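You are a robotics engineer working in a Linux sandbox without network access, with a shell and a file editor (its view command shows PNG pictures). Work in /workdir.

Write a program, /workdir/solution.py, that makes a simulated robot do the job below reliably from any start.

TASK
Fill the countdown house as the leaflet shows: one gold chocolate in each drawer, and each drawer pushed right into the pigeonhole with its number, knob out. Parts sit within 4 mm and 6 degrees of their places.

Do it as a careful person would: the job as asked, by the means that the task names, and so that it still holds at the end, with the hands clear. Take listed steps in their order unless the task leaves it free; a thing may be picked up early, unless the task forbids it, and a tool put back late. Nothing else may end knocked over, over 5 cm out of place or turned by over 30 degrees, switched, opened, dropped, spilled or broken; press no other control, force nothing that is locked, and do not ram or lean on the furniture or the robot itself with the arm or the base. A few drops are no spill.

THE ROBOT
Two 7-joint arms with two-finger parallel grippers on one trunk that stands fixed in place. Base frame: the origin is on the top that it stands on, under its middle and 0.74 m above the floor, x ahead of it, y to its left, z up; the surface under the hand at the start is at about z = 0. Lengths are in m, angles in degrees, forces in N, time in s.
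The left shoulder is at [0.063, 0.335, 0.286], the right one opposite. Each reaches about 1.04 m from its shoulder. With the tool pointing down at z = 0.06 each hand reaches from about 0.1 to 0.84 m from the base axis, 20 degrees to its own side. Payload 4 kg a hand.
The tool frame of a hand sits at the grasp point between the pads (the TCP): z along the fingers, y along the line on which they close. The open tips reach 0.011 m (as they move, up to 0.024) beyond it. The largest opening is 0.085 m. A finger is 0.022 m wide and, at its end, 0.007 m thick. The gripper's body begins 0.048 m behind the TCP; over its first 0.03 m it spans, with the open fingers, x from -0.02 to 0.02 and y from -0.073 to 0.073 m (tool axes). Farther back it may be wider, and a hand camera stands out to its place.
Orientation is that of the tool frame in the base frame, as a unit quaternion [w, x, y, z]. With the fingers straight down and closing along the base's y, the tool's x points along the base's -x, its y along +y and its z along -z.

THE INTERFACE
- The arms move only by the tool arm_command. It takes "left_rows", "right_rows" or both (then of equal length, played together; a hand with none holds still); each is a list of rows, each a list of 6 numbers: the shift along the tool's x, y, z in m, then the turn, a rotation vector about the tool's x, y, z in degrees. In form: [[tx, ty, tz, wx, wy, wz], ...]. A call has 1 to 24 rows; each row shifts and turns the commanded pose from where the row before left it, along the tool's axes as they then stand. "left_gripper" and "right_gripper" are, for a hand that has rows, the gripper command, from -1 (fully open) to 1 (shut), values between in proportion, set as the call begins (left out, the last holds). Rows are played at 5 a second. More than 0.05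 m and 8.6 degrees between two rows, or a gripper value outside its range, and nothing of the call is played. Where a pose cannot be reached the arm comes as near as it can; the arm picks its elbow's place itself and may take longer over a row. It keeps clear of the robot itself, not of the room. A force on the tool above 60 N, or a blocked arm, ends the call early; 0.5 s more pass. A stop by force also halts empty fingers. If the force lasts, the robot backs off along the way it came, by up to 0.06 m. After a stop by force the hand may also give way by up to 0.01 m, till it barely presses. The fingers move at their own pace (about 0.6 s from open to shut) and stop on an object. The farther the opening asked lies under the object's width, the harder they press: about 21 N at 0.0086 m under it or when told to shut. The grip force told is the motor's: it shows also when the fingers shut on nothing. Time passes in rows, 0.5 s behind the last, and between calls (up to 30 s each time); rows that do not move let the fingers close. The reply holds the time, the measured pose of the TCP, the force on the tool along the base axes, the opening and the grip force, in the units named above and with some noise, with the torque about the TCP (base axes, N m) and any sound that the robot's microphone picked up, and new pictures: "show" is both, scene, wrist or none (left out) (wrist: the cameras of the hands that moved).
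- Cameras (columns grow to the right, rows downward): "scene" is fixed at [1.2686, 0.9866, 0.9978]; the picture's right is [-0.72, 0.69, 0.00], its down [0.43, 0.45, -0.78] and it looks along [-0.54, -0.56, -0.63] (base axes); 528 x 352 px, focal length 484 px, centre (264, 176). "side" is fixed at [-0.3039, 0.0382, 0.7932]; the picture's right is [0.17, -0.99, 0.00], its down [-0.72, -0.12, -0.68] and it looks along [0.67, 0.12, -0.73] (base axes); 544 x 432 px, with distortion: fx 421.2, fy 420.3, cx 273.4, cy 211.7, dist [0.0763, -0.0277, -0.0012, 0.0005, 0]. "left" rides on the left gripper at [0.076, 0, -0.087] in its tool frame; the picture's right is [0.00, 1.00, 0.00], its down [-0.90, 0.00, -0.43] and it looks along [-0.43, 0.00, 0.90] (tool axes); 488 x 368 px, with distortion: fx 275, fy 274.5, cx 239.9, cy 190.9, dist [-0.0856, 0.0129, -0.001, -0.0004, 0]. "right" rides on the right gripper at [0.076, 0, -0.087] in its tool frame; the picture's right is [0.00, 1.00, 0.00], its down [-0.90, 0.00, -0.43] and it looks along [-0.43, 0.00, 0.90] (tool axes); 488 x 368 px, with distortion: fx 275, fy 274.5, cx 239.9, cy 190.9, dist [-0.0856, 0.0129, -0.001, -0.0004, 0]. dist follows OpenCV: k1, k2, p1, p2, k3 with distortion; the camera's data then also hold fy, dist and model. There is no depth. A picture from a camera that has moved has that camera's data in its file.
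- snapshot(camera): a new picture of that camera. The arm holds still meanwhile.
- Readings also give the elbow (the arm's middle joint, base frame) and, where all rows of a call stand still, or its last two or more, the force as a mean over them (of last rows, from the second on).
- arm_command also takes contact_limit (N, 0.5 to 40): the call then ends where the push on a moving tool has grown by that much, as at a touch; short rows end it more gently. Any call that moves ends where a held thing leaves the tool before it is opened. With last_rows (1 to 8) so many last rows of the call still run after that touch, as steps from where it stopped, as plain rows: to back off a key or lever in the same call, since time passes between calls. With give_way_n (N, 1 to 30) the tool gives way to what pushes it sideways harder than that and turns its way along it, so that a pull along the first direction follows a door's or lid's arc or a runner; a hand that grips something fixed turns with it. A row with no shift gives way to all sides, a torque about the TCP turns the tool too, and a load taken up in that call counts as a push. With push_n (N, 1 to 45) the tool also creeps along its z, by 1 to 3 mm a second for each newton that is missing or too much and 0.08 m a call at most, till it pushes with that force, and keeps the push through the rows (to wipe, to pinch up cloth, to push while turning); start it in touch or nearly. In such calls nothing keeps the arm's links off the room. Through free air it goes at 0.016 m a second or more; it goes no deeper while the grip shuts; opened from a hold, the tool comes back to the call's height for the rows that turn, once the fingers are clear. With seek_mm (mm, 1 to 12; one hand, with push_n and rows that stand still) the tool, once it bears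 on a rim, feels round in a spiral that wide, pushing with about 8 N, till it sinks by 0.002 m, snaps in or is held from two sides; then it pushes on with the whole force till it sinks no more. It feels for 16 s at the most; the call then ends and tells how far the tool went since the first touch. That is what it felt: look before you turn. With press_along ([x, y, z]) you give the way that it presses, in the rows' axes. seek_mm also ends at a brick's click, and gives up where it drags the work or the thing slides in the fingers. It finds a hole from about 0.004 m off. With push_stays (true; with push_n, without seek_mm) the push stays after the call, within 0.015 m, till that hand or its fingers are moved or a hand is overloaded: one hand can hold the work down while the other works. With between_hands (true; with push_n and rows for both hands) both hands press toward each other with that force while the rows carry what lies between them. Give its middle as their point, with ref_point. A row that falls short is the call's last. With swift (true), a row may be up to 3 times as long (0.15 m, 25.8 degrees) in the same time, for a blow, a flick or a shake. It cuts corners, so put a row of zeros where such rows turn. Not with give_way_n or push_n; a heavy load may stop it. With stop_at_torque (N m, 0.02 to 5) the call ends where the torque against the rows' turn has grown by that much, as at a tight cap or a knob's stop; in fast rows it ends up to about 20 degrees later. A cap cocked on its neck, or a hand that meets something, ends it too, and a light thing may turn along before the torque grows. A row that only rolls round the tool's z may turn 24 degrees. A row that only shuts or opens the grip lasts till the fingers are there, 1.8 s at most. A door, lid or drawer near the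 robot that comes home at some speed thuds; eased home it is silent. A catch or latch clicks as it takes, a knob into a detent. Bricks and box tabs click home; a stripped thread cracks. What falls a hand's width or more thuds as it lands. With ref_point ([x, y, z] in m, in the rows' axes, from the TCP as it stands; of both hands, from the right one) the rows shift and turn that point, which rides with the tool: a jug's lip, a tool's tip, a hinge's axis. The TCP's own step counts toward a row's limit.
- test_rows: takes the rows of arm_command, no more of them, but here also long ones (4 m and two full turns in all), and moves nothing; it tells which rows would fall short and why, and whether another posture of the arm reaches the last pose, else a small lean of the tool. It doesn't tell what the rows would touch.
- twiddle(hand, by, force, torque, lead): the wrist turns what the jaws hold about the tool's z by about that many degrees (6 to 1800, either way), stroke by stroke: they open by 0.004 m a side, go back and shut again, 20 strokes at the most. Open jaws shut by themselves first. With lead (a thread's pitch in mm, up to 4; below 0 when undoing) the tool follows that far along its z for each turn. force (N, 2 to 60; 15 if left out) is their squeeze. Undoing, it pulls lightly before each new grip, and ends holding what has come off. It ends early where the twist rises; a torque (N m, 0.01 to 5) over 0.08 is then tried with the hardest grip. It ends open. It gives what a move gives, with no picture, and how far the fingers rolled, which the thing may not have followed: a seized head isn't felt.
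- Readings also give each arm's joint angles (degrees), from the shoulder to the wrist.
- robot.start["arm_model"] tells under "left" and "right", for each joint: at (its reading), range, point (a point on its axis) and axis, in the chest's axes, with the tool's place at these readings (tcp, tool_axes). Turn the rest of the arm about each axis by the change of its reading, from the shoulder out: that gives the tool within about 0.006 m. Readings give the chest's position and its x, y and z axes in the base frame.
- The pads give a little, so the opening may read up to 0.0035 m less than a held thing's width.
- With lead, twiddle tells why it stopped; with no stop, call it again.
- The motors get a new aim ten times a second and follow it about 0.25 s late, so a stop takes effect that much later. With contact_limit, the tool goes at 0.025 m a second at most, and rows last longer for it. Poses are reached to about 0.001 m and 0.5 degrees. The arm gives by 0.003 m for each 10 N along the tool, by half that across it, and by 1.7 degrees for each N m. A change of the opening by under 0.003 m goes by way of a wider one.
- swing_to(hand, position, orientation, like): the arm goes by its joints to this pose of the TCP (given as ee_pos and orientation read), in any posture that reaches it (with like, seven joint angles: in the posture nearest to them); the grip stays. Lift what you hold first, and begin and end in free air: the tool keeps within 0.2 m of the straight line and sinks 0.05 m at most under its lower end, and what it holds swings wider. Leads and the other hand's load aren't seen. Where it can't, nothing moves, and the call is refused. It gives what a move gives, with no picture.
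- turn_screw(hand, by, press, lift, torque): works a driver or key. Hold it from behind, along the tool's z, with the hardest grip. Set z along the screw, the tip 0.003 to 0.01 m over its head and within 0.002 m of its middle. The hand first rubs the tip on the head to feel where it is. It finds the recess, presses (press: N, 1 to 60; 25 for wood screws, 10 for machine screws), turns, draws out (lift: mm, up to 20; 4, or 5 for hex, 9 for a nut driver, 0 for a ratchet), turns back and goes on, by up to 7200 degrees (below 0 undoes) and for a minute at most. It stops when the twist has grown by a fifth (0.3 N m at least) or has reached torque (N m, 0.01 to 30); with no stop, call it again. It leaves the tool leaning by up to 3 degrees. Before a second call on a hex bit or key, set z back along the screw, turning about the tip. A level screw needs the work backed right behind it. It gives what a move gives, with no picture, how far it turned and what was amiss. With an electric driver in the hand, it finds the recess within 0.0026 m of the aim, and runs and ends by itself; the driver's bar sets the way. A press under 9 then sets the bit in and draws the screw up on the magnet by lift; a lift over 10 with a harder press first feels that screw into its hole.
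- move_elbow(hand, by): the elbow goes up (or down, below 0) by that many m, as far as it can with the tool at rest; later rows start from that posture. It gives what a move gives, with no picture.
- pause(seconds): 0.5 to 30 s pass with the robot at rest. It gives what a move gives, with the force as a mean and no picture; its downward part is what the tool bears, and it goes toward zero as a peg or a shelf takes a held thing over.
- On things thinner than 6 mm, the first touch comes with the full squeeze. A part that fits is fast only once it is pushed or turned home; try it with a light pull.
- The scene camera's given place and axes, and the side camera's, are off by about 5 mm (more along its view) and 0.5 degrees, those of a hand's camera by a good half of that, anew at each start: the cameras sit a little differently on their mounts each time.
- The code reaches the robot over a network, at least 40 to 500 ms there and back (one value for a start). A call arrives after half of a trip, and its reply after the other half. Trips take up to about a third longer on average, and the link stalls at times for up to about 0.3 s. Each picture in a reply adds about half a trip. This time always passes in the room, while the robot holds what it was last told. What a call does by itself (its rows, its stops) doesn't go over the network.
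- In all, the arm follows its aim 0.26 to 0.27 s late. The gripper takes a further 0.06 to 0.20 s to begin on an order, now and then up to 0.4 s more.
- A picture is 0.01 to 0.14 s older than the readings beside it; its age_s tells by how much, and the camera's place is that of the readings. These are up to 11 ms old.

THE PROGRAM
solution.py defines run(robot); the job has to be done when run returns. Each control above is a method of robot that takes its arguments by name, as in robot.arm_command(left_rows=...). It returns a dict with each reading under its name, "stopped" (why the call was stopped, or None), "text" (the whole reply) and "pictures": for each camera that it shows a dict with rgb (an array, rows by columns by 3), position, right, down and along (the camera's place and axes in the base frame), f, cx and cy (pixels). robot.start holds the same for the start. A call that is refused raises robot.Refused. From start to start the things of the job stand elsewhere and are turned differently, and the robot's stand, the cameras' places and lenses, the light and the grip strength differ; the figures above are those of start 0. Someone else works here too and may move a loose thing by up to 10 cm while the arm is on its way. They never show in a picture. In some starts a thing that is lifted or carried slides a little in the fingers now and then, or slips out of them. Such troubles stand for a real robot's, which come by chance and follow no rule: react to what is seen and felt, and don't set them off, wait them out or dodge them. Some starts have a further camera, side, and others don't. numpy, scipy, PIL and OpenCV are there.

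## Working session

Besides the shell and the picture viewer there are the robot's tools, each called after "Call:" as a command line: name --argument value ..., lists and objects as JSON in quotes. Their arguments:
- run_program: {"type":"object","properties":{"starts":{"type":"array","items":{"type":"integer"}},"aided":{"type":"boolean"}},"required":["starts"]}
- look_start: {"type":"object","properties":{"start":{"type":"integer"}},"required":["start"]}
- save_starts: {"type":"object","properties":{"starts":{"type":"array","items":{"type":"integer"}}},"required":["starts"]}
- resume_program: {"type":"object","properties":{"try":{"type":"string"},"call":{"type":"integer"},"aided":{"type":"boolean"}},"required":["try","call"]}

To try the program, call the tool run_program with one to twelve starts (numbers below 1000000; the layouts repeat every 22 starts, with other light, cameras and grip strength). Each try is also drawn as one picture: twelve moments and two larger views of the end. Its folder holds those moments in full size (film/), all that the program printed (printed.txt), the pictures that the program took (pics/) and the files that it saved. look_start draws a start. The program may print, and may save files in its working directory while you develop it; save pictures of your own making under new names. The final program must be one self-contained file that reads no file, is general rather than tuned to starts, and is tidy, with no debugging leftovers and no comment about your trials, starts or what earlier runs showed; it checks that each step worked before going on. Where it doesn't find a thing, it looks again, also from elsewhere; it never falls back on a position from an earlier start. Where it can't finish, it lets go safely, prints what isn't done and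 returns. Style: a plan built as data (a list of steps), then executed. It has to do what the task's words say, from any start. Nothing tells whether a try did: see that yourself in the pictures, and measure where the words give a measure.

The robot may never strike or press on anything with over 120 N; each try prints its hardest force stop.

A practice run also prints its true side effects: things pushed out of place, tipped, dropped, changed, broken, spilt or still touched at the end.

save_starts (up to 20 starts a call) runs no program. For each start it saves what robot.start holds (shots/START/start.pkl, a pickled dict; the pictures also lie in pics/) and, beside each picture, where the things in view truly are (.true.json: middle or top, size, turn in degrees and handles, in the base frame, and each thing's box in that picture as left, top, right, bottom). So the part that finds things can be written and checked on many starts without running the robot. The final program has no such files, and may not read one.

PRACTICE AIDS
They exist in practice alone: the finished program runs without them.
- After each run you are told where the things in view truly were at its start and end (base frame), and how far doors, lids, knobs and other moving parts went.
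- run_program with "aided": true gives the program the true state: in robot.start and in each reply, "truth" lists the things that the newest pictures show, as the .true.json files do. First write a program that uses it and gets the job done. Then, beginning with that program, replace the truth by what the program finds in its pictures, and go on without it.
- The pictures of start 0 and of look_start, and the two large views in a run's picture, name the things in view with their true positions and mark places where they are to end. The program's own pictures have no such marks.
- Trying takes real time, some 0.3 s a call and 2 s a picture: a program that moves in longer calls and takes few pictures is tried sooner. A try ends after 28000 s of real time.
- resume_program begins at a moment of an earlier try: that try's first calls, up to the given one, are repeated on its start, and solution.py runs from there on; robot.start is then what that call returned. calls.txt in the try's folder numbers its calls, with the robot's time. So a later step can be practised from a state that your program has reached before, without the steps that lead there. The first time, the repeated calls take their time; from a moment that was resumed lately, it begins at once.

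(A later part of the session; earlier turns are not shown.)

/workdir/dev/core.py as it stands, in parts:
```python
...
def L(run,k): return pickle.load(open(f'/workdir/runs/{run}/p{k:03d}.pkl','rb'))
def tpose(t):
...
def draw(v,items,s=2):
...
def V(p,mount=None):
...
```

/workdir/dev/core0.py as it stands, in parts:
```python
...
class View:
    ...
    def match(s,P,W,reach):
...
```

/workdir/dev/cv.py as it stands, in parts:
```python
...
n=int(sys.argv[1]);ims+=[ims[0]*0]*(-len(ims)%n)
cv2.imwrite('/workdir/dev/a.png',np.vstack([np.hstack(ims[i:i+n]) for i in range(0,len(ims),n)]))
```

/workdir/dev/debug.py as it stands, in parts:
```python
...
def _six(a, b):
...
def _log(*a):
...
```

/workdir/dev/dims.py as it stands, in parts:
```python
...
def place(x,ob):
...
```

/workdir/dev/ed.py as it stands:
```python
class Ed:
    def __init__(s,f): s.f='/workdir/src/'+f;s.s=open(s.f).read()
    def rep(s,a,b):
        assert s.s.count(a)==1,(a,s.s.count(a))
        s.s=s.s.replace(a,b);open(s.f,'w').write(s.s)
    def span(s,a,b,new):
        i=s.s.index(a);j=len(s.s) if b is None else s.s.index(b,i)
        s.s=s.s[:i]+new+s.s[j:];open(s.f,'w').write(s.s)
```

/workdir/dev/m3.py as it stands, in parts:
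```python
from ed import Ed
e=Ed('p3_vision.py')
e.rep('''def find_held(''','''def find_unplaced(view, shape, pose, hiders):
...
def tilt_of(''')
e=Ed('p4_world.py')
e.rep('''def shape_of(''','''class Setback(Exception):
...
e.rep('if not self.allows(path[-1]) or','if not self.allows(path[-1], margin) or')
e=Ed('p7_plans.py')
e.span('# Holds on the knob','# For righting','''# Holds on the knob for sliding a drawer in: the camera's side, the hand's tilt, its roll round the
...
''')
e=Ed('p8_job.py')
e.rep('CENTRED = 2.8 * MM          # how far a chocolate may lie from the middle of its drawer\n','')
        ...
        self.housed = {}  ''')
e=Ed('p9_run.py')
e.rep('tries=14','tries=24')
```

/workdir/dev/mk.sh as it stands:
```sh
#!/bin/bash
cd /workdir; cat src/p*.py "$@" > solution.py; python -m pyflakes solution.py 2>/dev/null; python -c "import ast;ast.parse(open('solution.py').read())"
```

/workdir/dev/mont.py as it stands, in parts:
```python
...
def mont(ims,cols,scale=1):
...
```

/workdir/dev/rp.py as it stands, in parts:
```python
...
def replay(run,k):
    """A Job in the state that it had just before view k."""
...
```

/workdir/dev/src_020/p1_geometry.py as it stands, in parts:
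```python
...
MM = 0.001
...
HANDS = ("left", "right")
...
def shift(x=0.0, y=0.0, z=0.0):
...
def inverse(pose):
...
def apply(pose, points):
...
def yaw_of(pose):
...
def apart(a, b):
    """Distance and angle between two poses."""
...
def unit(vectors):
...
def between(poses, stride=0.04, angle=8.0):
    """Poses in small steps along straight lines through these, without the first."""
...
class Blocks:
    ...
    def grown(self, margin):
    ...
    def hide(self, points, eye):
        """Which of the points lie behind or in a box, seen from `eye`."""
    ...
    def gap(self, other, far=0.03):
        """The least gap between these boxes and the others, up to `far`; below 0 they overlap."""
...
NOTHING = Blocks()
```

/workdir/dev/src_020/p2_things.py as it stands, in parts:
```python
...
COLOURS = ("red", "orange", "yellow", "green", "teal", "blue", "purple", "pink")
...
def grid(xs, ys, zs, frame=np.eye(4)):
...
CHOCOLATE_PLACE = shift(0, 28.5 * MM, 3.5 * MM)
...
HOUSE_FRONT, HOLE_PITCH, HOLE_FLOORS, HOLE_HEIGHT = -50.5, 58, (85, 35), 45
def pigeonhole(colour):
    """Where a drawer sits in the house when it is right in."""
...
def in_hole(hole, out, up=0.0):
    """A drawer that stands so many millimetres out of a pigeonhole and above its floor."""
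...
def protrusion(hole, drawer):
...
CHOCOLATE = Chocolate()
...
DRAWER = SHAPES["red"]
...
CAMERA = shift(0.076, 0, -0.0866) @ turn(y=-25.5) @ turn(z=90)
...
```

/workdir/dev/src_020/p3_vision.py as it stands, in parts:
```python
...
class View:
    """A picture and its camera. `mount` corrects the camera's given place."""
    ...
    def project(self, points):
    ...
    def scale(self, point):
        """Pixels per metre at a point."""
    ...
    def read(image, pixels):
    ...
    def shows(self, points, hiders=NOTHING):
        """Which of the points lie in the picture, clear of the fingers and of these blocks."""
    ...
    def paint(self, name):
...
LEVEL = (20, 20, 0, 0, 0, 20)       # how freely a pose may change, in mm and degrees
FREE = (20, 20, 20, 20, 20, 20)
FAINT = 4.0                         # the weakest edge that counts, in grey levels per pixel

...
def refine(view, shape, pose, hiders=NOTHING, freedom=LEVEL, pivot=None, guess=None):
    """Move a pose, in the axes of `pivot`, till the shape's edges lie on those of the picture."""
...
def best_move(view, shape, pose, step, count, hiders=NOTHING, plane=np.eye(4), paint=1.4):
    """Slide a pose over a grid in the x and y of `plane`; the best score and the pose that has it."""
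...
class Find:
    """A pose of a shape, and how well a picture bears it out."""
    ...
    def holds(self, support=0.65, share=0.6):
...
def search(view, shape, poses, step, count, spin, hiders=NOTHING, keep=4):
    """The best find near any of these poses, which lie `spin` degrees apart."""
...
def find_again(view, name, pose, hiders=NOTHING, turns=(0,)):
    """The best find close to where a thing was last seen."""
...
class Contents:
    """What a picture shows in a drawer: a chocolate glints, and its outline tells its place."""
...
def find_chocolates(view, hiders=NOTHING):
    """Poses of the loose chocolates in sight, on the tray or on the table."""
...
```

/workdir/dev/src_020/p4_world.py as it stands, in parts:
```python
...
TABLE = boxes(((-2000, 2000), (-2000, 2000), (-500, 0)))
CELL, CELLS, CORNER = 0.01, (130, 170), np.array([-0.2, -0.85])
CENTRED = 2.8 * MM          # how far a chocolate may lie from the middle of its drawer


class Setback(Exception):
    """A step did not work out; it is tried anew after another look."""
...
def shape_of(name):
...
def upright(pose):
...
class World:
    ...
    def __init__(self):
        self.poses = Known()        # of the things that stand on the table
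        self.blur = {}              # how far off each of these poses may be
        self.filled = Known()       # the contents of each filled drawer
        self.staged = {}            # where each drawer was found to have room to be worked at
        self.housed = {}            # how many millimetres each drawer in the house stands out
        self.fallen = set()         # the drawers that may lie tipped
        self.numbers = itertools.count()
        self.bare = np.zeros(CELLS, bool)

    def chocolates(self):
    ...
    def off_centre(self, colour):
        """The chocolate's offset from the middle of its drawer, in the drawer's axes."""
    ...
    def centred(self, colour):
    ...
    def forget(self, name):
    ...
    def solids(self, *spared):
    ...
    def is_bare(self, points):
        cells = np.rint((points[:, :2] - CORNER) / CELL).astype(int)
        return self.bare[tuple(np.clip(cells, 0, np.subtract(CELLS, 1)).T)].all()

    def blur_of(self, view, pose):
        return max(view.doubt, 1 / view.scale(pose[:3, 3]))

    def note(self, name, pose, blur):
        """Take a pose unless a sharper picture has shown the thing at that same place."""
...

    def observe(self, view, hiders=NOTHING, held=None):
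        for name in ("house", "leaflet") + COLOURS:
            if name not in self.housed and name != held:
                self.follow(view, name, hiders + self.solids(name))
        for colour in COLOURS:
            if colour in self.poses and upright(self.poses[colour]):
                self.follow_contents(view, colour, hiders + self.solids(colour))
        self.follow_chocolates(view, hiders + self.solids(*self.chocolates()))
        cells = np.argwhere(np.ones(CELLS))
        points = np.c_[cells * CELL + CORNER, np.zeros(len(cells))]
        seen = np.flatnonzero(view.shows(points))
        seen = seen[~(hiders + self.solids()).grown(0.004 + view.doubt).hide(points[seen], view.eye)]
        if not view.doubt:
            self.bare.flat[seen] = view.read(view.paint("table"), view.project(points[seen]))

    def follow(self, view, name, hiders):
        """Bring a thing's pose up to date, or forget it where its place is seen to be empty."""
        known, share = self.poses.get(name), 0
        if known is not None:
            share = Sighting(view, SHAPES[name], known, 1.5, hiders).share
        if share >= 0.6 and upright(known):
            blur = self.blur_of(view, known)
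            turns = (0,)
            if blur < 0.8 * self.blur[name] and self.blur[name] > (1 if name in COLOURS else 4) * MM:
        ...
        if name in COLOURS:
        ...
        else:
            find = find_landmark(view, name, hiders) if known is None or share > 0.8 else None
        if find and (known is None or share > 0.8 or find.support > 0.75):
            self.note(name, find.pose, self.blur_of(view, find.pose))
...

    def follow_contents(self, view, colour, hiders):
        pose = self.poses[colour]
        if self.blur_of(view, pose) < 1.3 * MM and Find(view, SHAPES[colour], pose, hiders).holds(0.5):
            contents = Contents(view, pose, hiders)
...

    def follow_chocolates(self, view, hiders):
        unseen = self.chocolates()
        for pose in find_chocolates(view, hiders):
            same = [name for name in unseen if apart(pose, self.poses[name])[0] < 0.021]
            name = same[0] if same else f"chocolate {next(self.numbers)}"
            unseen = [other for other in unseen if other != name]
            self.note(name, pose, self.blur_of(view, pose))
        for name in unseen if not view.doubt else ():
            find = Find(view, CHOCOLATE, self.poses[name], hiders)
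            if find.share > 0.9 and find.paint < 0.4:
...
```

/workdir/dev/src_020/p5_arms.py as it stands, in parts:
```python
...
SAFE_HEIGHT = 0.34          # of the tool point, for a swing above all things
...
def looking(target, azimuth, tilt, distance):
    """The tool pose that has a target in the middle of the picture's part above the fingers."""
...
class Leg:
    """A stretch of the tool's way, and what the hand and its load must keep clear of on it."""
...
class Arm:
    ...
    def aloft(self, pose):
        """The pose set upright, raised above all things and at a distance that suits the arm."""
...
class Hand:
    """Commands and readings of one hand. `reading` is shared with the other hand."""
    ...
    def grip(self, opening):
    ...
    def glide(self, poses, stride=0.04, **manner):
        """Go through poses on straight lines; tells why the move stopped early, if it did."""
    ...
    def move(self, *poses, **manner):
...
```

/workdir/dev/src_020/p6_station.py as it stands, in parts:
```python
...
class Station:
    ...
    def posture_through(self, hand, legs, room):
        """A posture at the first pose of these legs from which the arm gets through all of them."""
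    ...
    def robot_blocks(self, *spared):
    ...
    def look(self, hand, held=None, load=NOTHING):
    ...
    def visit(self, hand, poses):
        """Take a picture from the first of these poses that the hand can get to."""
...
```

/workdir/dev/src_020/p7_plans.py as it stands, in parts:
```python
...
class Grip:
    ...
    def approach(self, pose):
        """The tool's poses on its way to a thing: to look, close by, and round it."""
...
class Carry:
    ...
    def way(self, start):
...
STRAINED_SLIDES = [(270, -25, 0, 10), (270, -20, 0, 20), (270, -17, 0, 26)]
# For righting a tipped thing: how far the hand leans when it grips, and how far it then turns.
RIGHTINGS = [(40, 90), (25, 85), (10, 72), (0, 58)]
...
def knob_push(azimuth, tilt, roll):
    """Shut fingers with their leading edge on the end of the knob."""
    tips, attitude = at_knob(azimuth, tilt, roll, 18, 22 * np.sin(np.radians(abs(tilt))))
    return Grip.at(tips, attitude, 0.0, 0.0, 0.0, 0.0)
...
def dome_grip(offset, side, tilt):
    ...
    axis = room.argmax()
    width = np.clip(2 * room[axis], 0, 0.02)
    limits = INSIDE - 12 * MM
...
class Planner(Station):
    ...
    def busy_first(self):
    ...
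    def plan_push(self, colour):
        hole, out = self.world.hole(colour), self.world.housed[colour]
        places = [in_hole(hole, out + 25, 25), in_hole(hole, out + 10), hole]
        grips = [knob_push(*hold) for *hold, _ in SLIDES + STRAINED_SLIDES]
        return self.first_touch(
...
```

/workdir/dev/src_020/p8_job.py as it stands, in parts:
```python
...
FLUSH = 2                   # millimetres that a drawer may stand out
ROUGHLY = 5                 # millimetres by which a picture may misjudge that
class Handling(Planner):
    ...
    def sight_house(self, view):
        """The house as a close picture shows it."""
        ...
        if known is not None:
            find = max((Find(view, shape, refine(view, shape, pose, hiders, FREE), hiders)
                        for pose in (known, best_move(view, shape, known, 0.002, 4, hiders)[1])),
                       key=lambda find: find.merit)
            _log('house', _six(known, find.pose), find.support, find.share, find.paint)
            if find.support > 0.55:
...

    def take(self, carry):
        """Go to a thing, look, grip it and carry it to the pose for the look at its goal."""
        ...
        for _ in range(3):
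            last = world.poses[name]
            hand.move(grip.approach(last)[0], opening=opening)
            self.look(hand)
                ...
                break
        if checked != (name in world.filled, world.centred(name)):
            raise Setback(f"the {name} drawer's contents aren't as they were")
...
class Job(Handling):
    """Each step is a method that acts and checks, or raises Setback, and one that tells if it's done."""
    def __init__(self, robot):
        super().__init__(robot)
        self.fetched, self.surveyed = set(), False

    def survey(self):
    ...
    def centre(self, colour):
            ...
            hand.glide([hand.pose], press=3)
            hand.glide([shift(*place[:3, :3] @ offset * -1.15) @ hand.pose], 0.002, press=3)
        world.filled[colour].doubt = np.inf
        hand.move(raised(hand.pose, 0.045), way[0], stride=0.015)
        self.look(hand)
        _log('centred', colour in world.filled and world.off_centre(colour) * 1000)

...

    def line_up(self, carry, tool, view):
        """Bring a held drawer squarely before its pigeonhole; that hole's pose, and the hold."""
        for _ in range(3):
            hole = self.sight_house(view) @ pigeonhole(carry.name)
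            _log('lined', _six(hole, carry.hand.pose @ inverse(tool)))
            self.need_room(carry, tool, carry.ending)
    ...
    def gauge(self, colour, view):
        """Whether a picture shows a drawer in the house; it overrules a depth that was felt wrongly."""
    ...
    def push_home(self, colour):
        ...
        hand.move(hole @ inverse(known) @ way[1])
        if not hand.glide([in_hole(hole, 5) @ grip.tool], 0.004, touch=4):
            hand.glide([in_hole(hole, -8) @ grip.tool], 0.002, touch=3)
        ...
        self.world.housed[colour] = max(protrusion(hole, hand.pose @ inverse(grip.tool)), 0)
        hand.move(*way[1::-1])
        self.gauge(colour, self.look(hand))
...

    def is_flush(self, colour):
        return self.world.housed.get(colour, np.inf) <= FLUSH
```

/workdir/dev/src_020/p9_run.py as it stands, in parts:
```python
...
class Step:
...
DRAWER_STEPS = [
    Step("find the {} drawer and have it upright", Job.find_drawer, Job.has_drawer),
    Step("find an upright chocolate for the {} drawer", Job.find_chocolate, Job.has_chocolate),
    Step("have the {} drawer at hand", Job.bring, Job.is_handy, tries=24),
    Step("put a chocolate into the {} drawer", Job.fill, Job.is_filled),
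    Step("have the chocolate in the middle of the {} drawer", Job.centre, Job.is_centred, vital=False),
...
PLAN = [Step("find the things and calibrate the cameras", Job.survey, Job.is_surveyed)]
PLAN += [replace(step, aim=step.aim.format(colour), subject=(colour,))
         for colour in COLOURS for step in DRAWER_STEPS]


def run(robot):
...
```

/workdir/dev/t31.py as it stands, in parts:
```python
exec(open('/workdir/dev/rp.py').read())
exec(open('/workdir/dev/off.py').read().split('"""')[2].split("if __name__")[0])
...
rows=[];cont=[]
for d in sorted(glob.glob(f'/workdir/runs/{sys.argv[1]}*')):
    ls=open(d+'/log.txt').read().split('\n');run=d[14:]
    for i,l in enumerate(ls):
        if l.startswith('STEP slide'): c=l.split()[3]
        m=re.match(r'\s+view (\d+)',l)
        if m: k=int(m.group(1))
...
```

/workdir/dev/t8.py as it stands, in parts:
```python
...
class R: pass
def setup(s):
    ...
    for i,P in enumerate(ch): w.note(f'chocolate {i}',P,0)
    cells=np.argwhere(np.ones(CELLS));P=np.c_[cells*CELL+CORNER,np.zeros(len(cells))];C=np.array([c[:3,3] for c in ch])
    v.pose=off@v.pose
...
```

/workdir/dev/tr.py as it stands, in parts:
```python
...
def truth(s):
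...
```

```bash
cd /workdir; export OMP_NUM_THREADS=1; cat > dev/t32.py <<'E'
exec(open('/workdir/dev/rp.py').read())
import re,glob
np.set_printoptions(precision=2)
def glint(v,pose):
    mid=apply(pose,CHOCOLATE.middle);r=0.011*v.scale(mid);u=v.project(mid)
    m=cv2.circle(np.zeros(v.clear.shape,np.uint8),tuple(u.round().astype(int)),max(1,int(r*.85)),1,-1)>0
    g=np.log(v.image[...,1][m]+25);return np.percentile(g,97)-np.percentile(g,20)
rows=[];tk=[]
for d in sorted(glob.glob(f'/workdir/runs/{sys.argv[1]}*')):
    ls=open(d+'/log.txt').read().split('\n');run=d[14:]
    for i,l in enumerate(ls):
        m=re.match(r'\s+view (\d+)',l)
        if l.startswith('STEP'): step=l
        if not m: continue
        k=int(m.group(1));j=replay(run,k);p=L(run,k);v=V(p);w=j.world;hid=j.robot_blocks(j.busy)
        T=np.array([t['centre'] for t in p['truth'] if 'choc' in t['name']]+[w.poses[n][:3,3] for n in w.chocolates() if w.poses[n][1,3]>-.55]).reshape(-1,3)
        F=find_chocolates(v,hid+w.solids(*w.chocolates()))
        for P in F:
            real=len(T) and np.linalg.norm(T[:,:2]-P[:2,3],axis=1).min()<.015
            green=v.read(v.paint('table'),v.project(grid(range(-80,81,20),range(-80,81,20),(0,))+P[:3,3]*(1,1,0))).sum()
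            f=Find(v,CHOCOLATE,P)
            rows.append((run,k,bool(real),glint(v,P),green,f.support,v.scale(P[:3,3]),P[:3,3]))
        if i+2<len(ls) and ls[i+2].rstrip().endswith('] 4') and 'push' not in step:
            x=re.search(r'\[(.*?)\]',ls[i+1]).group(1).split();x=np.array(x,float)*MM
            names=w.chocolates() if 'put a' in step else [c for c in COLOURS if c in w.poses and ' '+c+' ' in step]
            if not names: continue
            n=min(names,key=lambda n:np.linalg.norm(w.poses[n][:3,3]-x))
            P=L(run,k+1)['world']['poses'].get(n) ;old=w.poses[n];w.observe(v,hid)
            f=Find(v,shape_of(n),w.poses.get(n,old),hid+w.solids(n))
            tk.append((run,k,n,w.poses.get(n) is not old,round(f.share,2),round(f.support,2),round(float(f.paint),2)))
R_=[r for r in rows if r[2]];print(len(R_),'real: glint',np.percentile([r[3] for r in R_],(0,1,5,50)),'green',np.percentile([r[4] for r in R_],(0,1,5,50)))
for r in rows:
    if not r[2] or r[3]<.35 or r[4]<4: print(r[:3],np.array(r[3:7],float),r[7])
print(len(tk),'takes');[print(t) for t in tk if not t[3] or t[4]<.7 or t[5]<.75]
E
time python dev/t32.py 021
```

```text
578 real: glint [0.35 0.39 0.53 0.78] green [ 0.    0.    1.85 17.  ]
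('021_start19', 3, True) [  0.57   1.     1.   613.19] [0.23 0.23 0.  ]
('021_start19', 3, True) [  0.54   3.     1.   625.97] [0.28 0.2  0.  ]
('021_start19', 12, True) [  0.68   2.     1.   550.81] [0.2  0.18 0.  ]
('021_start19', 14, False) [   0.9    29.      0.72 1413.58] [ 0.51 -0.35  0.  ]
('021_start19', 21, False) [   0.1    50.      0.64 1468.55] [0.51 0.02 0.02]
('021_start19', 24, False) [   0.91   37.      0.78 1389.91] [ 0.48 -0.06  0.  ]
('021_start19', 41, False) [   0.65   43.      0.93 1482.8 ] [ 0.4  -0.04  0.02]
('021_start19', 60, False) [   0.7    45.      0.89 1497.58] [ 0.45 -0.11  0.02]
('021_start19', 70, False) [   0.79   40.      0.77 1458.76] [0.32 0.08 0.01]
('021_start19', 80, False) [   1.05   41.      0.9  1521.69] [ 0.39 -0.02  0.01]
('021_start27', 12, False) [  0.27   0.     0.67 690.4 ] [ 0.96 -0.61  0.  ]
('021_start27', 17, False) [   1.14   30.      0.61 1367.33] [ 0.47 -0.1   0.  ]
('021_start27', 29, False) [   0.74   31.      0.62 1364.79] [ 0.46 -0.1   0.  ]
('021_start27', 40, True) [   0.84    1.      1.   1121.96] [0.25 0.21 0.  ]
('021_start27', 41, False) [   0.4    26.      0.96 1468.07] [0.32 0.04 0.02]
('021_start27', 53, True) [   0.77    2.      1.   1379.56] [0.3  0.17 0.  ]
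('021_start27', 54, True) [   0.77    2.      1.   1372.59] [0.3  0.17 0.  ]
('021_start27', 66, False) [   0.26   40.      0.67 1334.74] [ 0.51 -0.01  0.  ]
('021_start27', 88, False) [   0.37   27.      0.78 1438.44] [0.23 0.03 0.01]
('021_start27', 88, True) [   0.77    2.      0.86 1409.2 ] [0.29 0.17 0.  ]
('021_start27', 89, True) [   0.75    2.      0.92 1425.25] [0.29 0.17 0.  ]
('021_start27', 99, False) [   0.23   49.      0.72 1452.72] [0.11 0.17 0.  ]
('021_start32', 15, True) [   0.96    3.      0.69 1376.6 ] [0.28 0.05 0.  ]
('021_start32', 15, True) [   1.05    0.      1.   1252.43] [0.33 0.08 0.  ]
('021_start32', 15, True) [   0.96    0.      1.   1174.75] [0.3  0.13 0.  ]
('021_start32', 15, True) [   0.9     1.      0.93 1106.9 ] [0.28 0.18 0.  ]
('021_start32', 16, True) [   0.94    1.      1.   1116.84] [0.25 0.1  0.  ]
('021_start32', 20, True) [   0.93    0.      0.97 1435.32] [0.33 0.08 0.  ]
('021_start32', 25, False) [   0.02   39.      0.64 1414.98] [ 0.45 -0.02  0.01]
('021_start32', 25, True) [   0.98    3.      0.75 1354.59] [0.28 0.05 0.  ]
('021_start32', 25, True) [   1.07    0.      1.   1235.13] [0.33 0.08 0.  ]
('021_start32', 25, True) [   0.96    0.      1.   1159.65] [0.3  0.13 0.  ]
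('021_start32', 25, True) [   0.88    1.      0.93 1092.55] [0.28 0.18 0.  ]
('021_start32', 26, True) [   0.93    1.      0.97 1107.93] [0.25 0.1  0.  ]
('021_start32', 34, True) [   0.95    0.      1.   1444.13] [0.33 0.08 0.  ]
('021_start32', 43, True) [   0.92    3.      1.   1275.27] [0.3  0.13 0.  ]
('021_start32', 44, False) [   1.21   34.      0.62 1345.97] [0.2  0.02 0.  ]
('021_start32', 44, True) [   0.87    3.      0.86 1299.51] [0.31 0.13 0.  ]
('021_start32', 45, True) [   0.86    3.      0.92 1300.91] [0.31 0.13 0.  ]
('021_start32', 46, True) [   0.86    2.      0.86 1304.12] [0.31 0.13 0.  ]
('021_start32', 47, True) [   0.87    2.      0.92 1312.09] [0.31 0.13 0.  ]
('021_start32', 48, True) [   0.71    3.      0.88 1373.73] [0.28 0.18 0.  ]
('021_start32', 48, True) [   0.87    2.      0.92 1315.24] [0.31 0.13 0.  ]
('021_start32', 49, True) [   0.71    3.      0.93 1372.73] [0.28 0.18 0.  ]
('021_start32', 49, True) [   0.86    2.      0.89 1314.8 ] [0.31 0.13 0.  ]
('021_start32', 50, True) [   0.88    1.      0.89 1309.41] [0.31 0.13 0.  ]
('021_start32', 51, True) [   0.88    1.      0.94 1311.68] [0.31 0.13 0.  ]
('021_start32', 52, True) [   0.88    1.      0.92 1312.38] [0.31 0.13 0.  ]
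('021_start32', 53, True) [   0.88    2.      0.92 1310.64] [0.31 0.13 0.  ]
('021_start32', 54, True) [   0.88    1.      0.86 1305.45] [0.31 0.13 0.  ]
('021_start32', 55, True) [   0.88    2.      0.97 1312.52] [0.31 0.13 0.  ]
('021_start32', 56, True) [   0.85    2.      0.94 1315.84] [0.31 0.13 0.  ]
('021_start32', 57, True) [   0.87    2.      0.94 1325.16] [0.31 0.13 0.  ]
('021_start32', 58, True) [   0.87    2.      0.92 1318.16] [0.31 0.13 0.  ]
('021_start32', 59, True) [   1.04    1.      0.89 1377.11] [0.33 0.08 0.  ]
('021_start32', 68, True) [   0.79    1.      1.   1109.19] [0.33 0.08 0.  ]
('021_start32', 71, False) [   0.77   34.      0.63 1320.54] [0.14 0.09 0.  ]
('021_start32', 90, False) [   0.4    43.      0.68 1393.1 ] [ 0.51 -0.04  0.01]
('021_start32', 104, True) [   0.87    3.      0.83 1355.1 ] [0.3  0.13 0.  ]
('021_start32', 105, True) [   0.86    3.      0.83 1343.09] [0.31 0.13 0.  ]
('021_start35', 12, False) [  0.13   0.     0.67 581.58] [ 0.33 -0.81  0.  ]
('021_start35', 12, False) [  0.25   0.     0.69 615.53] [ 0.44 -0.8   0.  ]
('021_start35', 19, False) [   0.98   32.      0.81 1501.86] [ 0.37 -0.1   0.01]
('021_start35', 29, False) [   0.5    50.      0.67 1480.48] [0.46 0.02 0.01]
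('021_start35', 32, False) [   0.72   41.      0.85 1494.85] [ 0.4  -0.02  0.02]
('021_start35', 47, False) [   1.02   40.      0.75 1522.5 ] [0.47 0.13 0.01]
('021_start35', 60, False) [   0.89   42.      0.8  1573.22] [ 0.42 -0.01  0.02]
('021_start35', 74, False) [   0.33    0.      0.64 1299.26] [ 0.35 -0.81  0.  ]
('021_start35', 74, False) [   0.35    0.      0.64 1381.49] [ 0.37 -0.82  0.02]
('021_start35', 74, False) [   0.59    0.      0.62 1341.32] [ 0.33 -0.82  0.02]
('021_start35', 75, False) [  0.44   0.     0.78 587.15] [ 0.54 -0.94  0.  ]
('021_start35', 76, False) [   0.31    0.      0.69 1292.73] [ 0.35 -0.81  0.  ]
('021_start35', 76, False) [   0.3     0.      0.67 1349.53] [ 0.37 -0.82  0.02]
('021_start35', 77, False) [  0.53   0.     0.86 589.38] [ 0.54 -0.94  0.  ]
('021_start35', 77, False) [  0.68   1.     0.64 561.56] [ 0.54 -0.99  0.  ]
('021_start35', 78, False) [   0.25    0.      0.62 1680.22] [ 0.54 -0.93  0.  ]
('021_start35', 79, False) [  1.09   0.     0.81 734.88] [ 0.55 -0.93  0.  ]
('021_start35', 80, True) [   0.79    1.      0.86 1181.91] [0.34 0.32 0.02]
('021_start35', 81, False) [   0.95   33.      0.64 1409.24] [ 0.34 -0.18  0.  ]
('021_start35', 116, False) [   0.25   41.      0.75 1348.84] [0.49 0.15 0.02]
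('021_start44', 2, True) [  0.76   0.     1.   749.41] [0.06 0.2  0.  ]
('021_start44', 2, True) [  0.78   0.     1.   745.55] [0.11 0.19 0.  ]
('021_start44', 2, True) [  0.74   0.     1.   753.4 ] [0.01 0.21 0.  ]
('021_start44', 29, False) [   0.02   42.      0.69 1463.58] [0.39 0.36 0.02]
('021_start44', 32, False) [   0.54   41.      0.8  1409.99] [0.28 0.3  0.01]
('021_start44', 49, True) [  0.64   0.     1.   905.98] [0.06 0.21 0.  ]
('021_start44', 50, True) [  0.57   0.     1.   935.49] [0.06 0.21 0.  ]
('021_start44', 56, False) [   0.55   44.      0.81 1430.76] [0.41 0.25 0.01]
('021_start44', 62, True) [  0.71   0.     1.   922.99] [0.06 0.21 0.  ]
('021_start44', 62, True) [  0.64   0.     1.   905.68] [0.01 0.22 0.  ]
('021_start44', 63, True) [  0.69   1.     1.   998.43] [0.06 0.21 0.  ]
('021_start44', 64, True) [   0.77    2.      1.   1001.82] [0.06 0.21 0.  ]
('021_start44', 71, False) [   0.86   44.      0.69 1382.29] [0.53 0.26 0.  ]
('021_start44', 83, False) [   0.9    34.      0.86 1464.12] [0.38 0.28 0.01]
('021_start44', 96, False) [   0.28   43.      0.71 1455.54] [0.3  0.25 0.02]
('021_start44', 111, False) [   0.86   39.      0.91 1437.05] [0.26 0.26 0.01]
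('021_start60', 2, True) [  0.83   0.     1.   746.3 ] [0.07 0.2  0.  ]
('021_start60', 24, False) [   0.03   43.      0.64 1476.5 ] [0.37 0.32 0.01]
('021_start60', 24, False) [   0.05   41.      0.72 1476.23] [0.38 0.32 0.01]
('021_start60', 24, False) [   0.03   41.      0.69 1476.12] [0.38 0.32 0.01]
('021_start60', 35, False) [   1.16   43.      0.6  1371.01] [0.38 0.27 0.  ]
('021_start60', 42, True) [  0.84   0.     1.   860.86] [0.02 0.2  0.  ]
('021_start60', 52, False) [   1.03   41.      0.71 1405.69] [0.35 0.26 0.02]
('021_start60', 64, False) [   0.6    44.      0.78 1439.9 ] [0.35 0.25 0.01]
('021_start60', 90, False) [   0.33   41.      0.8  1411.2 ] [0.4  0.28 0.01]
('021_start60', 111, False) [   0.38   32.      0.75 1407.68] [0.17 0.2  0.01]
150 takes
('021_start35', 74, 'chocolate 10', False, np.float64(1.0), np.float64(0.19), 0.75)
('021_start35', 76, 'chocolate 10', False, np.float64(1.0), np.float64(0.31), 0.75)
('021_start44', 38, 'orange', False, np.float64(1.0), np.float64(0.52), 0.77)
('021_start60', 113, 'pink', True, np.float64(0.61), np.float64(0.85), 0.97)
('021_start60', 127, 'pink', False, np.float64(0.57), np.float64(0.57), 0.93)
real	1m11.978s
user	1m9.379s
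sys	0m2.859s
```

```bash
cd /workdir; export OMP_NUM_THREADS=1; cat > dev/t33.py <<'E'
exec(open('/workdir/dev/rp.py').read())
ims=[]
for run,k,c in (('021_start44',38,'orange'),('021_start60',127,'pink')):
    j=replay(run,k);p=L(run,k);v=V(p);w=j.world;hid=j.robot_blocks(j.busy)+w.solids(c);old=w.poses[c]
    f=find_again(v,c,old,hid);print(w.blur[c],w.blur_of(v,old),c in w.fallen,_six(old,f.pose),f.support,f.share,f.paint,_six(old,[tpose(t) for t in p['truth'] if t['name'].startswith(c+' ')][0]))
    ims+=[draw(v,[(DRAWER,old)],1.6),draw(v,[(DRAWER,f.pose)],1.6)]
cv2.imwrite('/workdir/dev/a.png',mont(ims,2,1))
E
python dev/t33.py; grep -n -A14 "view 38" runs/021_start44/log.txt | cut -c1-170
```

```text
0.000559297073578236 0.0008424013260733994 False [-1.87 -0.15  0.    0.    0.   -0.21] 1.0 1.0 0.925 [-0.63 -0.77  0.    0.    0.   -0.2 ]
0.0014581440849653253 0.000741540096306142 False [-0.15  2.23  0.    0.    0.   -0.85] 0.8392857142857143 0.5490196078431373 0.96666664 [-1.23  0.09  0.    0.    0.   -0.57]
253:  view 38 left
254-    461.5s cpu 37 left 5 [358.  348.7  26.6] [-58.  59. -19. 115. -31.  50. 158.]  open 33.9 0N [-1.2, -0.1, -0.1]  
255-          err [-1.  -1.1  1.  -0.2 -0.4 -0.2] 4
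256-    463.1s cpu 37 left 2 [358.  348.8  26.7] [-58.  59. -19. 115. -31.  50. 158.]  open 14.8 21N [-0.1, -0.4, -0.4]  
257-    466.4s cpu 37 left 13 [419.9 217.7 117.5] [-43.  48. -30. 118. -43.  47. 145.]  open 14.8 21N [-0.8, 0.8, -0.9]  
258-          err [ 1.  -0.7 -0.4  0.3  0.1 -0. ] 
259-  view 39 left
260-held [-0.5 -0.1  1.4  0.2  0.2 -0.1] 1.0 0.9215686274509803 0.6388889
261-house [ 0.1 -0.4  0.3 -0.1  0.   0.2] 0.9813664596273292 0.5457627118644067 0.94736844
262-lined [ -1.8 -67.5   5.4   0.4   0.4   0. ]
263-    468.4s cpu 37 left 3 [417.7 214.1 115.1] [-42.  48. -30. 118. -43.  46. 145.]  open 14.8 21N [-0.2, 0.6, -0.5]  
264-          err [-0.6  0.6  0.3  0.1  0.2 -0.2] 
265-  view 40 left
266-held [-0.4  0.2  0.2 -0.   0.1 -0.1] 1.0 0.9215686274509803 0.75
267-house [-0.  -0.4  0.4 -0.1  0.   0.2] 0.9813664596273292 0.5457627118644067 1.0
```

View /workdir/dev/a.png

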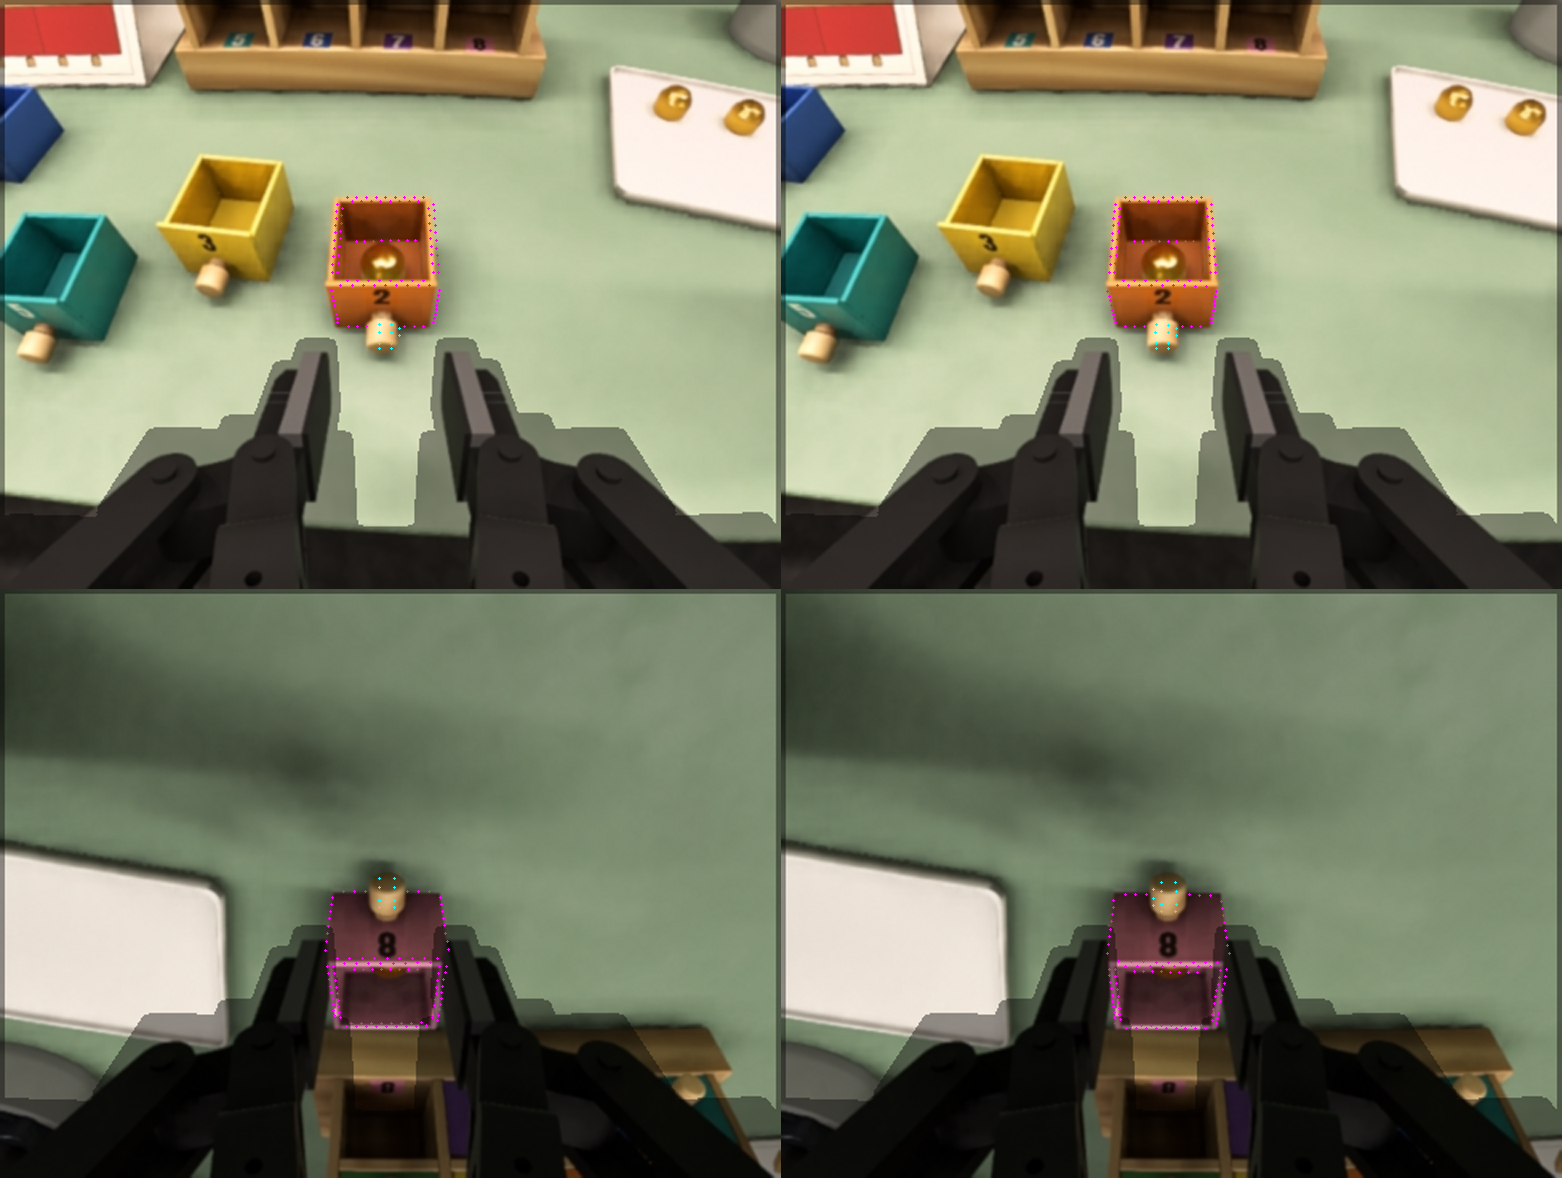

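```bash
cd /workdir/dev; cat > m4.py <<'E'
from ed import Ed
e=Ed('p3_vision.py')
e.rep("""FREE = (20, 20, 20, 20, 20, 20)
""","""SNUG = (1, 1, 1, 0.15, 0.15, 0.15)
""")

e=Ed('p4_world.py')
e.rep('''CELL, CELLS, CORNER = 0.01, (130, 170), np.array([-0.2, -0.85])
CENTRED = 2.8 * MM          # how far a chocolate may lie from the middle of its drawer
''','''CELL, CELLS, CORNER = 0.01, (130, 170), np.array([-0.2, -0.85, 0])
CELL_PLACES = CORNER + CELL * np.argwhere(np.ones(CELLS + (1,)))
CENTRED = 2.8 * MM          # how far from the middle of its drawer a chocolate may be left
SHIFTED = 3.4 * MM          # and how far from there it may slide while the drawer is carried
''')
e.rep('''        self.bare = np.zeros(CELLS, bool)
''','''        self.top = np.zeros(CELLS, bool)        # where the table's top has ever shown
        self.bare = np.zeros(CELLS, bool)       # where it showed when last looked at
''')
e.rep("np.rint((points[:, :2] - CORNER) / CELL)","np.rint((points - CORNER)[:, :2] / CELL)")
e.rep('''    def blur_of(''','''    def over_table(self, pose):
        """Whether a thing is at this table, and not among the things of a neighbouring one."""
        return (np.linalg.norm(CELL_PLACES[self.top.ravel()] - pose[:3, 3], axis=1) < 0.09).sum() >= 8

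    def blur_of(''')
e.span('''    def observe(self''','''    def follow(self, view''','''    def observe(self, view, hiders=NOTHING, held=None):
        cells = np.flatnonzero(view.shows(CELL_PLACES))
        table = view.read(view.paint("table"), view.project(CELL_PLACES[cells])) > 0
        self.top.flat[cells[table]] = True
        for name in ("house", "leaflet") + COLOURS:
            if name not in self.housed and name != held:
                self.follow(view, name, hiders + self.solids(name))
        for colour in COLOURS:
            if colour in self.poses and upright(self.poses[colour]):
                self.follow_contents(view, colour, hiders + self.solids(colour))
        self.follow_chocolates(view, hiders + self.solids(*self.chocolates()))
        if not view.doubt:
            seen = ~(hiders + self.solids()).grown(0.004).hide(CELL_PLACES[cells], view.eye)
            self.bare.flat[cells[seen]] = table[seen]

''')
e.rep("""        if find and (known is None or share > 0.8 or find.support > 0.75):""",
"""        if find and self.over_table(find.pose) and (known is None or share > 0.8 or find.support > 0.75):""")
e.rep("for pose in find_chocolates(view, hiders):","for pose in filter(self.over_table, find_chocolates(view, hiders)):")
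e.rep('''    def follow_contents(self, view, colour, hiders):
        pose = self.poses[colour]
''','''    def follow_contents(self, view, colour, hiders):
        pose = self.poses[colour]
''')

e=Ed('p7_plans.py')
e.rep("22 * np.sin(np.radians(abs(tilt))))","4 + 19 * np.sin(np.radians(abs(tilt))))")
e.rep("width = np.clip(2 * room[axis], 0, 0.02)","width = np.clip(2 * room[axis], 0, 0.018)")
e.rep("""        places = [in_hole(hole, out + 25, 25), in_hole(hole, out + 10), hole]
""","""        places = [in_hole(hole, out + 25, 25), in_hole(hole, out + 10, -5 * (out > TIPPING)), hole]
""")
e.rep("""# For righting a tipped""","""TIPPING = 22                # millimetres out of its pigeonhole from which a drawer may droop
# For righting a tipped""")

e=Ed('p8_job.py')
e.span("            find = max((Find(view, shape, refine(view, shape, pose, hiders, FREE)","            _log('house'",
"""            front = known @ shift(0, HOUSE_FRONT * MM, HOLE_FLOORS[0] * MM)
            find = max((Find(view, shape, refine(view, shape, known, hiders, SNUG, front, guess), hiders)
                        for guess in (known, best_move(view, shape, known, 0.002, 4, hiders)[1])),
                       key=lambda find: find.merit)
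""")
e.rep('''    def take(self, carry):''','''    def sight_closely(self, hand, name):
        """Look at a thing that the hand is about to grip; how far it is from where it was thought."""
        world, last = self.world, self.world.poses[name]
        world.blur[name] = max(world.blur[name], MM)
        view = self.look(hand)
        if name in world.poses and not Find(view, shape_of(name), world.poses[name],
                                            view.hiders + world.solids(name)).holds(0.45, 0.3):
            world.blur[name] = np.inf
            if name not in COLOURS:
                world.forget(name)
            raise Setback(f"{name} isn't seen where it was")
        distance, angle = apart(last, world.poses[name])
        if distance > 0.02 or angle > (10 if name in COLOURS else 25):
            raise Setback(f"{name} is no longer where it was")
        return distance

    def take(self, carry):''')
e.span("""            last = world.poses[name]
            hand.move(grip.approach(last)""","""        if checked != ""","""            hand.move(grip.approach(world.poses[name])[0], opening=opening)
            if self.sight_closely(hand, name) < 0.004:
                break
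""")
e.rep("""        self.fetched, self.surveyed = set(), False
""","""        self.fetched, self.surveyed, self.inspected = set(), False, False
        self.lost_motion = MM       # by how much a chocolate falls behind the fingers that draw it
""")
e.rep("""            hand.glide([shift(*place[:3, :3] @ offset * -1.15) @ hand.pose], 0.002, press=3)
        world.filled""","""            drag = -offset - unit(offset) * self.lost_motion
            hand.glide([shift(*place[:3, :3] @ drag) @ hand.pose], 0.002, press=3)
        world.filled""")
e.rep("""        _log('centred', ""","""        self.lost_motion = np.clip(self.lost_motion + world.off_centre(colour) @ unit(offset), 0, 4 * MM)
        _log('centred', self.lost_motion * 1000, """)
e.rep('''    def line_up(self''','''    def check_contents(self, colour, view, drawer):
        """Make sure that the chocolate has kept its place in a drawer that is being carried."""
        world, contents = self.world, Contents(view, drawer)
        _log('contents', contents.full, contents.share, (contents.pose - CHOCOLATE_PLACE)[:2, 3] * 1000)
        if contents.empty:
            del world.filled[colour]
            raise Setback(f"the {colour} drawer is empty")
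        if contents.full and world.centred(colour) and apart(contents.pose, CHOCOLATE_PLACE)[0] > SHIFTED:
            world.filled[colour] = contents
            raise Setback(f"the chocolate has slid in the {colour} drawer")

    def line_up(self''')
e.rep("""            hole = self.sight_house(view) @ pigeonhole(carry.name)
""","""            self.check_contents(carry.name, view, carry.hand.pose @ inverse(tool))
            hole = self.sight_house(view) @ pigeonhole(carry.name)
""")
e.span("""        if not hand.glide([in_hole(hole, 5) @ grip.tool]""","""        hand.move(*way[1::-1])""","""        stopped = (hand.glide([in_hole(hole, 5) @ grip.tool], 0.004, touch=4)
                   or hand.glide([in_hole(hole, -8) @ grip.tool], 0.002, touch=3))
        _log('pushed', _six(hole, hand.pose @ inverse(grip.tool)))
        out = protrusion(hole, hand.pose @ inverse(grip.tool))
        if stopped and out > -ROUGHLY:      # deeper than that, the fingers have missed the knob
            self.world.housed[colour] = max(out, 0)
""")
e.rep('''    def is_flush(self, colour):
        return self.world.housed.get(colour, np.inf) <= FLUSH
''','''    def is_flush(self, colour):
        return self.world.housed.get(colour, np.inf) <= FLUSH

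    def inspect(self):
        """Look at the house from the front, in case a drawer has been drawn out again."""
        house = self.world.poses["house"]
        target = apply(house, np.array([0, HOUSE_FRONT, HOLE_FLOORS[0]]) * MM)
        for hand in self.busy_first():
            if view := self.visit(hand, (looking(target, yaw_of(house) + 90 + angle, tilt, 0.3)
                                         for tilt in (50, 35, 65) for angle in (0, 25, -25, 50, -50))):
                for colour in self.world.housed:
                    self.gauge(colour, view)
                self.inspected = True
                return
        raise Setback("no hand can look at the front of the house")

    def is_inspected(self):
        return self.inspected
''')
e=Ed('p9_run.py')
e.rep("""         for colour in COLOURS for step in DRAWER_STEPS]
""","""         for colour in COLOURS for step in DRAWER_STEPS]
PLAN += [Step("look the house over", Job.inspect, Job.is_inspected, tries=2, vital=False)]
""")
E
PYTHONPATH=. python m4.py; cd ..; grep -n "FREE\|CORNER" src/*.py dev/t8.py; sed -i 's/cells=np.argwhere(np.ones(CELLS));P=np.c_\[cells\*CELL+CORNER,np.zeros(len(cells))\]/P=CELL_PLACES/' dev/t8.py; cat > dev/t34.py <<'E'
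exec(open('/workdir/dev/t8.py').read().split("if __name__")[0])
for s in range(22):
    r=R();r.start=pickle.load(open(f'../shots/{s}/start.pkl','rb'));j=Job(r);w=j.world
    for cam in r.start['pictures']:
        if cam not in HANDS: w.observe(View(r.start['pictures'][cam]),j.robot_blocks())
    n=(len([c for c in COLOURS if c in w.poses]),len(w.chocolates()),'house' in w.poses,'leaflet' in w.poses,w.top.sum())
    T=truth(s);cnt=min((np.linalg.norm(CELL_PLACES[w.top.ravel()]-t['centre'],axis=1)<.09).sum() for t in T['choc'])
    j=setup(s);w=j.world;house=w.poses['house'];target=apply(house,np.array([0,HOUSE_FRONT,HOLE_FLOORS[0]])*MM);out=[]
    for c in COLOURS: w.forget(c);w.housed[c]=0
    for hand in j.hands:
        room=j.room(hand)
        for tilt in (50,35,65):
            for angle in (0,25,-25,50,-50):
                pose=looking(target,yaw_of(house)+90+angle,tilt,.3)
                top=hand.arm.aloft(pose) if pose[2,3]<SAFE_HEIGHT else pose;leg=Leg([top,pose],.02,room,.025)
                if leg.gap()>=0 and j.posture_through(hand,[leg],room) is not None: out.append((hand.side[0],tilt,angle));break
            else: continue
            break
    print(s,n,cnt,out,pose[:3,2],(pose@CAMERA)[:3,2])
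E
cd dev; OMP_NUM_THREADS=1 python t34.py
```

```text
src/p4_world.py:4:CELL, CELLS, CORNER = 0.01, (130, 170), np.array([-0.2, -0.85, 0])
src/p4_world.py:5:CELL_PLACES = CORNER + CELL * np.argwhere(np.ones(CELLS + (1,)))
src/p4_world.py:77:        cells = np.rint((points - CORNER)[:, :2] / CELL).astype(int)
dev/t8.py:12:    cells=np.argwhere(np.ones(CELLS));P=np.c_[cells*CELL+CORNER,np.zeros(len(cells))];C=np.array([c[:3,3] for c in ch])
0 (8, 8, True, True, np.int64(6466)) 50 [('l', 50, 0)] [-0.69 -0.58 -0.42] [-0.49 -0.41 -0.77]
1 (8, 8, True, True, np.int64(5126)) 47 [('l', 50, 0), ('r', 50, -50)] [-0.75  0.16 -0.64] [-0.41  0.09 -0.91]
2 (8, 7, True, True, np.int64(6055)) 44 [('l', 50, 0), ('r', 35, 50)] [-0.04 -0.57 -0.82] [-0.01 -0.16 -0.99]
3 (8, 8, True, True, np.int64(6022)) 40 [('l', 50, 0), ('r', 35, 25)] [-0.06 -0.57 -0.82] [-0.02 -0.16 -0.99]
4 (8, 10, True, True, np.int64(5729)) 50 [('l', 50, 0), ('r', 35, 25)] [-0.08 -0.57 -0.82] [-0.02 -0.16 -0.99]
5 (8, 8, True, True, np.int64(6133)) 39 [('l', 50, 0), ('r', 35, 25)] [-0.02 -0.57 -0.82] [-0.01 -0.16 -0.99]
6 (8, 1, True, True, np.int64(5858)) 38 [('l', 50, 0), ('r', 35, 25)] [-0.15 -0.55 -0.82] [-0.04 -0.16 -0.99]
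7 (8, 8, True, True, np.int64(6275)) 31 [('l', 50, 0), ('r', 35, -25)] [-0.57 -0.06 -0.82] [-0.16 -0.02 -0.99]
8 (8, 8, True, True, np.int64(5921)) 44 [('l', 50, 0), ('r', 35, 25)] [-0.11 -0.56 -0.82] [-0.03 -0.16 -0.99]
9 (8, 8, True, True, np.int64(6058)) 37 [('l', 50, 0), ('r', 35, 50)] [ 0.08 -0.57 -0.82] [ 0.02 -0.16 -0.99]
10 (8, 8, True, True, np.int64(5609)) 34 [('l', 50, 0), ('r', 35, 25)] [ 0.02 -0.57 -0.82] [ 0.01 -0.16 -0.99]
11 (8, 8, True, True, np.int64(6640)) 46 [('l', 50, 25), ('r', 50, -50)] [-0.66  0.39 -0.64] [-0.36  0.21 -0.91]
12 (8, 8, True, True, np.int64(5844)) 47 [('l', 50, 0), ('r', 35, 25)] [-0.06 -0.57 -0.82] [-0.02 -0.16 -0.99]
13 (8, 8, True, True, np.int64(6216)) 48 [('l', 50, 50), ('r', 50, 0)] [-0.72  0.27 -0.64] [-0.39  0.15 -0.91]
14 (8, 8, True, True, np.int64(5292)) 44 [('l', 50, 0), ('r', 35, 50)] [-0.06 -0.57 -0.82] [-0.02 -0.16 -0.99]
15 (8, 8, True, True, np.int64(5851)) 35 [('l', 50, 0), ('r', 35, 25)] [-0.03 -0.57 -0.82] [-0.01 -0.16 -0.99]
16 (8, 8, True, True, np.int64(7780)) 45 [('l', 50, 0)] [-0.62 -0.66 -0.42] [-0.43 -0.47 -0.77]
17 (8, 16, True, True, np.int64(6822)) 66 [('l', 50, 0), ('r', 50, 50)] [ 0.12 -0.76 -0.64] [ 0.06 -0.41 -0.91]
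18 (8, 8, True, True, np.int64(5670)) 46 [('l', 50, 0), ('r', 35, 50)] [ 0.03 -0.57 -0.82] [ 0.01 -0.16 -0.99]
19 (8, 6, True, True, np.int64(6791)) 46 [('l', 50, 0), ('r', 50, -50)] [-0.72  0.25 -0.64] [-0.39  0.14 -0.91]
20 (8, 8, True, True, np.int64(5795)) 40 [('l', 50, 0), ('r', 35, 50)] [ 0.18 -0.55 -0.82] [ 0.05 -0.16 -0.99]
21 (8, 8, True, True, np.int64(5870)) 46 [('l', 50, 0), ('r', 35, 25)] [-0.13 -0.56 -0.82] [-0.04 -0.16 -0.99]
```

```bash
cd /workdir/dev; cat > m5.py <<'E'
from ed import Ed
e=Ed('p4_world.py')
e.span("""            same = [name for name in unseen if""","""            self.note(name, pose, self.blur_of(view, pose))""","""            same = [name for name in unseen if apart(pose, self.poses[name])[0] < 0.021]
            name, *doubles = same or [f"chocolate {next(self.numbers)}"]
            unseen = [other for other in unseen if other not in same]
            for double in doubles:
                self.forget(double)
""")
E
PYTHONPATH=. python m5.py; cat > e11.py <<'E'

# ---- forced drops
_rng = []; _drops = [0]
_g2 = Hand.glide
def _dropping(self, poses, stride=0.04, **k):
    if not _rng: _rng.append(np.random.default_rng(int(abs(self.robot.start['left_ee_pos'][0]) * 1e4) + int(self.robot.start['pictures']['scene']['rgb'].sum() % 1000)))
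    if self.carry and not self.trail and stride == 0.025 and _drops[0] < 9 and _rng[0].random() < 0.33:
        steps = between([self.pose] + poses, 0.025); n = _rng[0].integers(1, len(steps))
        grip = self.carry.grip
        _g2(self, steps[:n], 0.026)
        _log('DROP', self.carry.name, self.pose[:3, 3] * 1000); _drops[0] += 1
        _g2(self, steps[n:n + 3], 0.026, opening=min(0.085, grip.width + 0.027))
        self.grip(max(0, grip.width - grip.squeeze))
        return 'forced drop'
    return _g2(self, poses, stride, **k)
Hand.glide = _dropping
E
cd ..; dev/mk.sh dev/debug.py dev/e11.py
```

```text
(no output)
```

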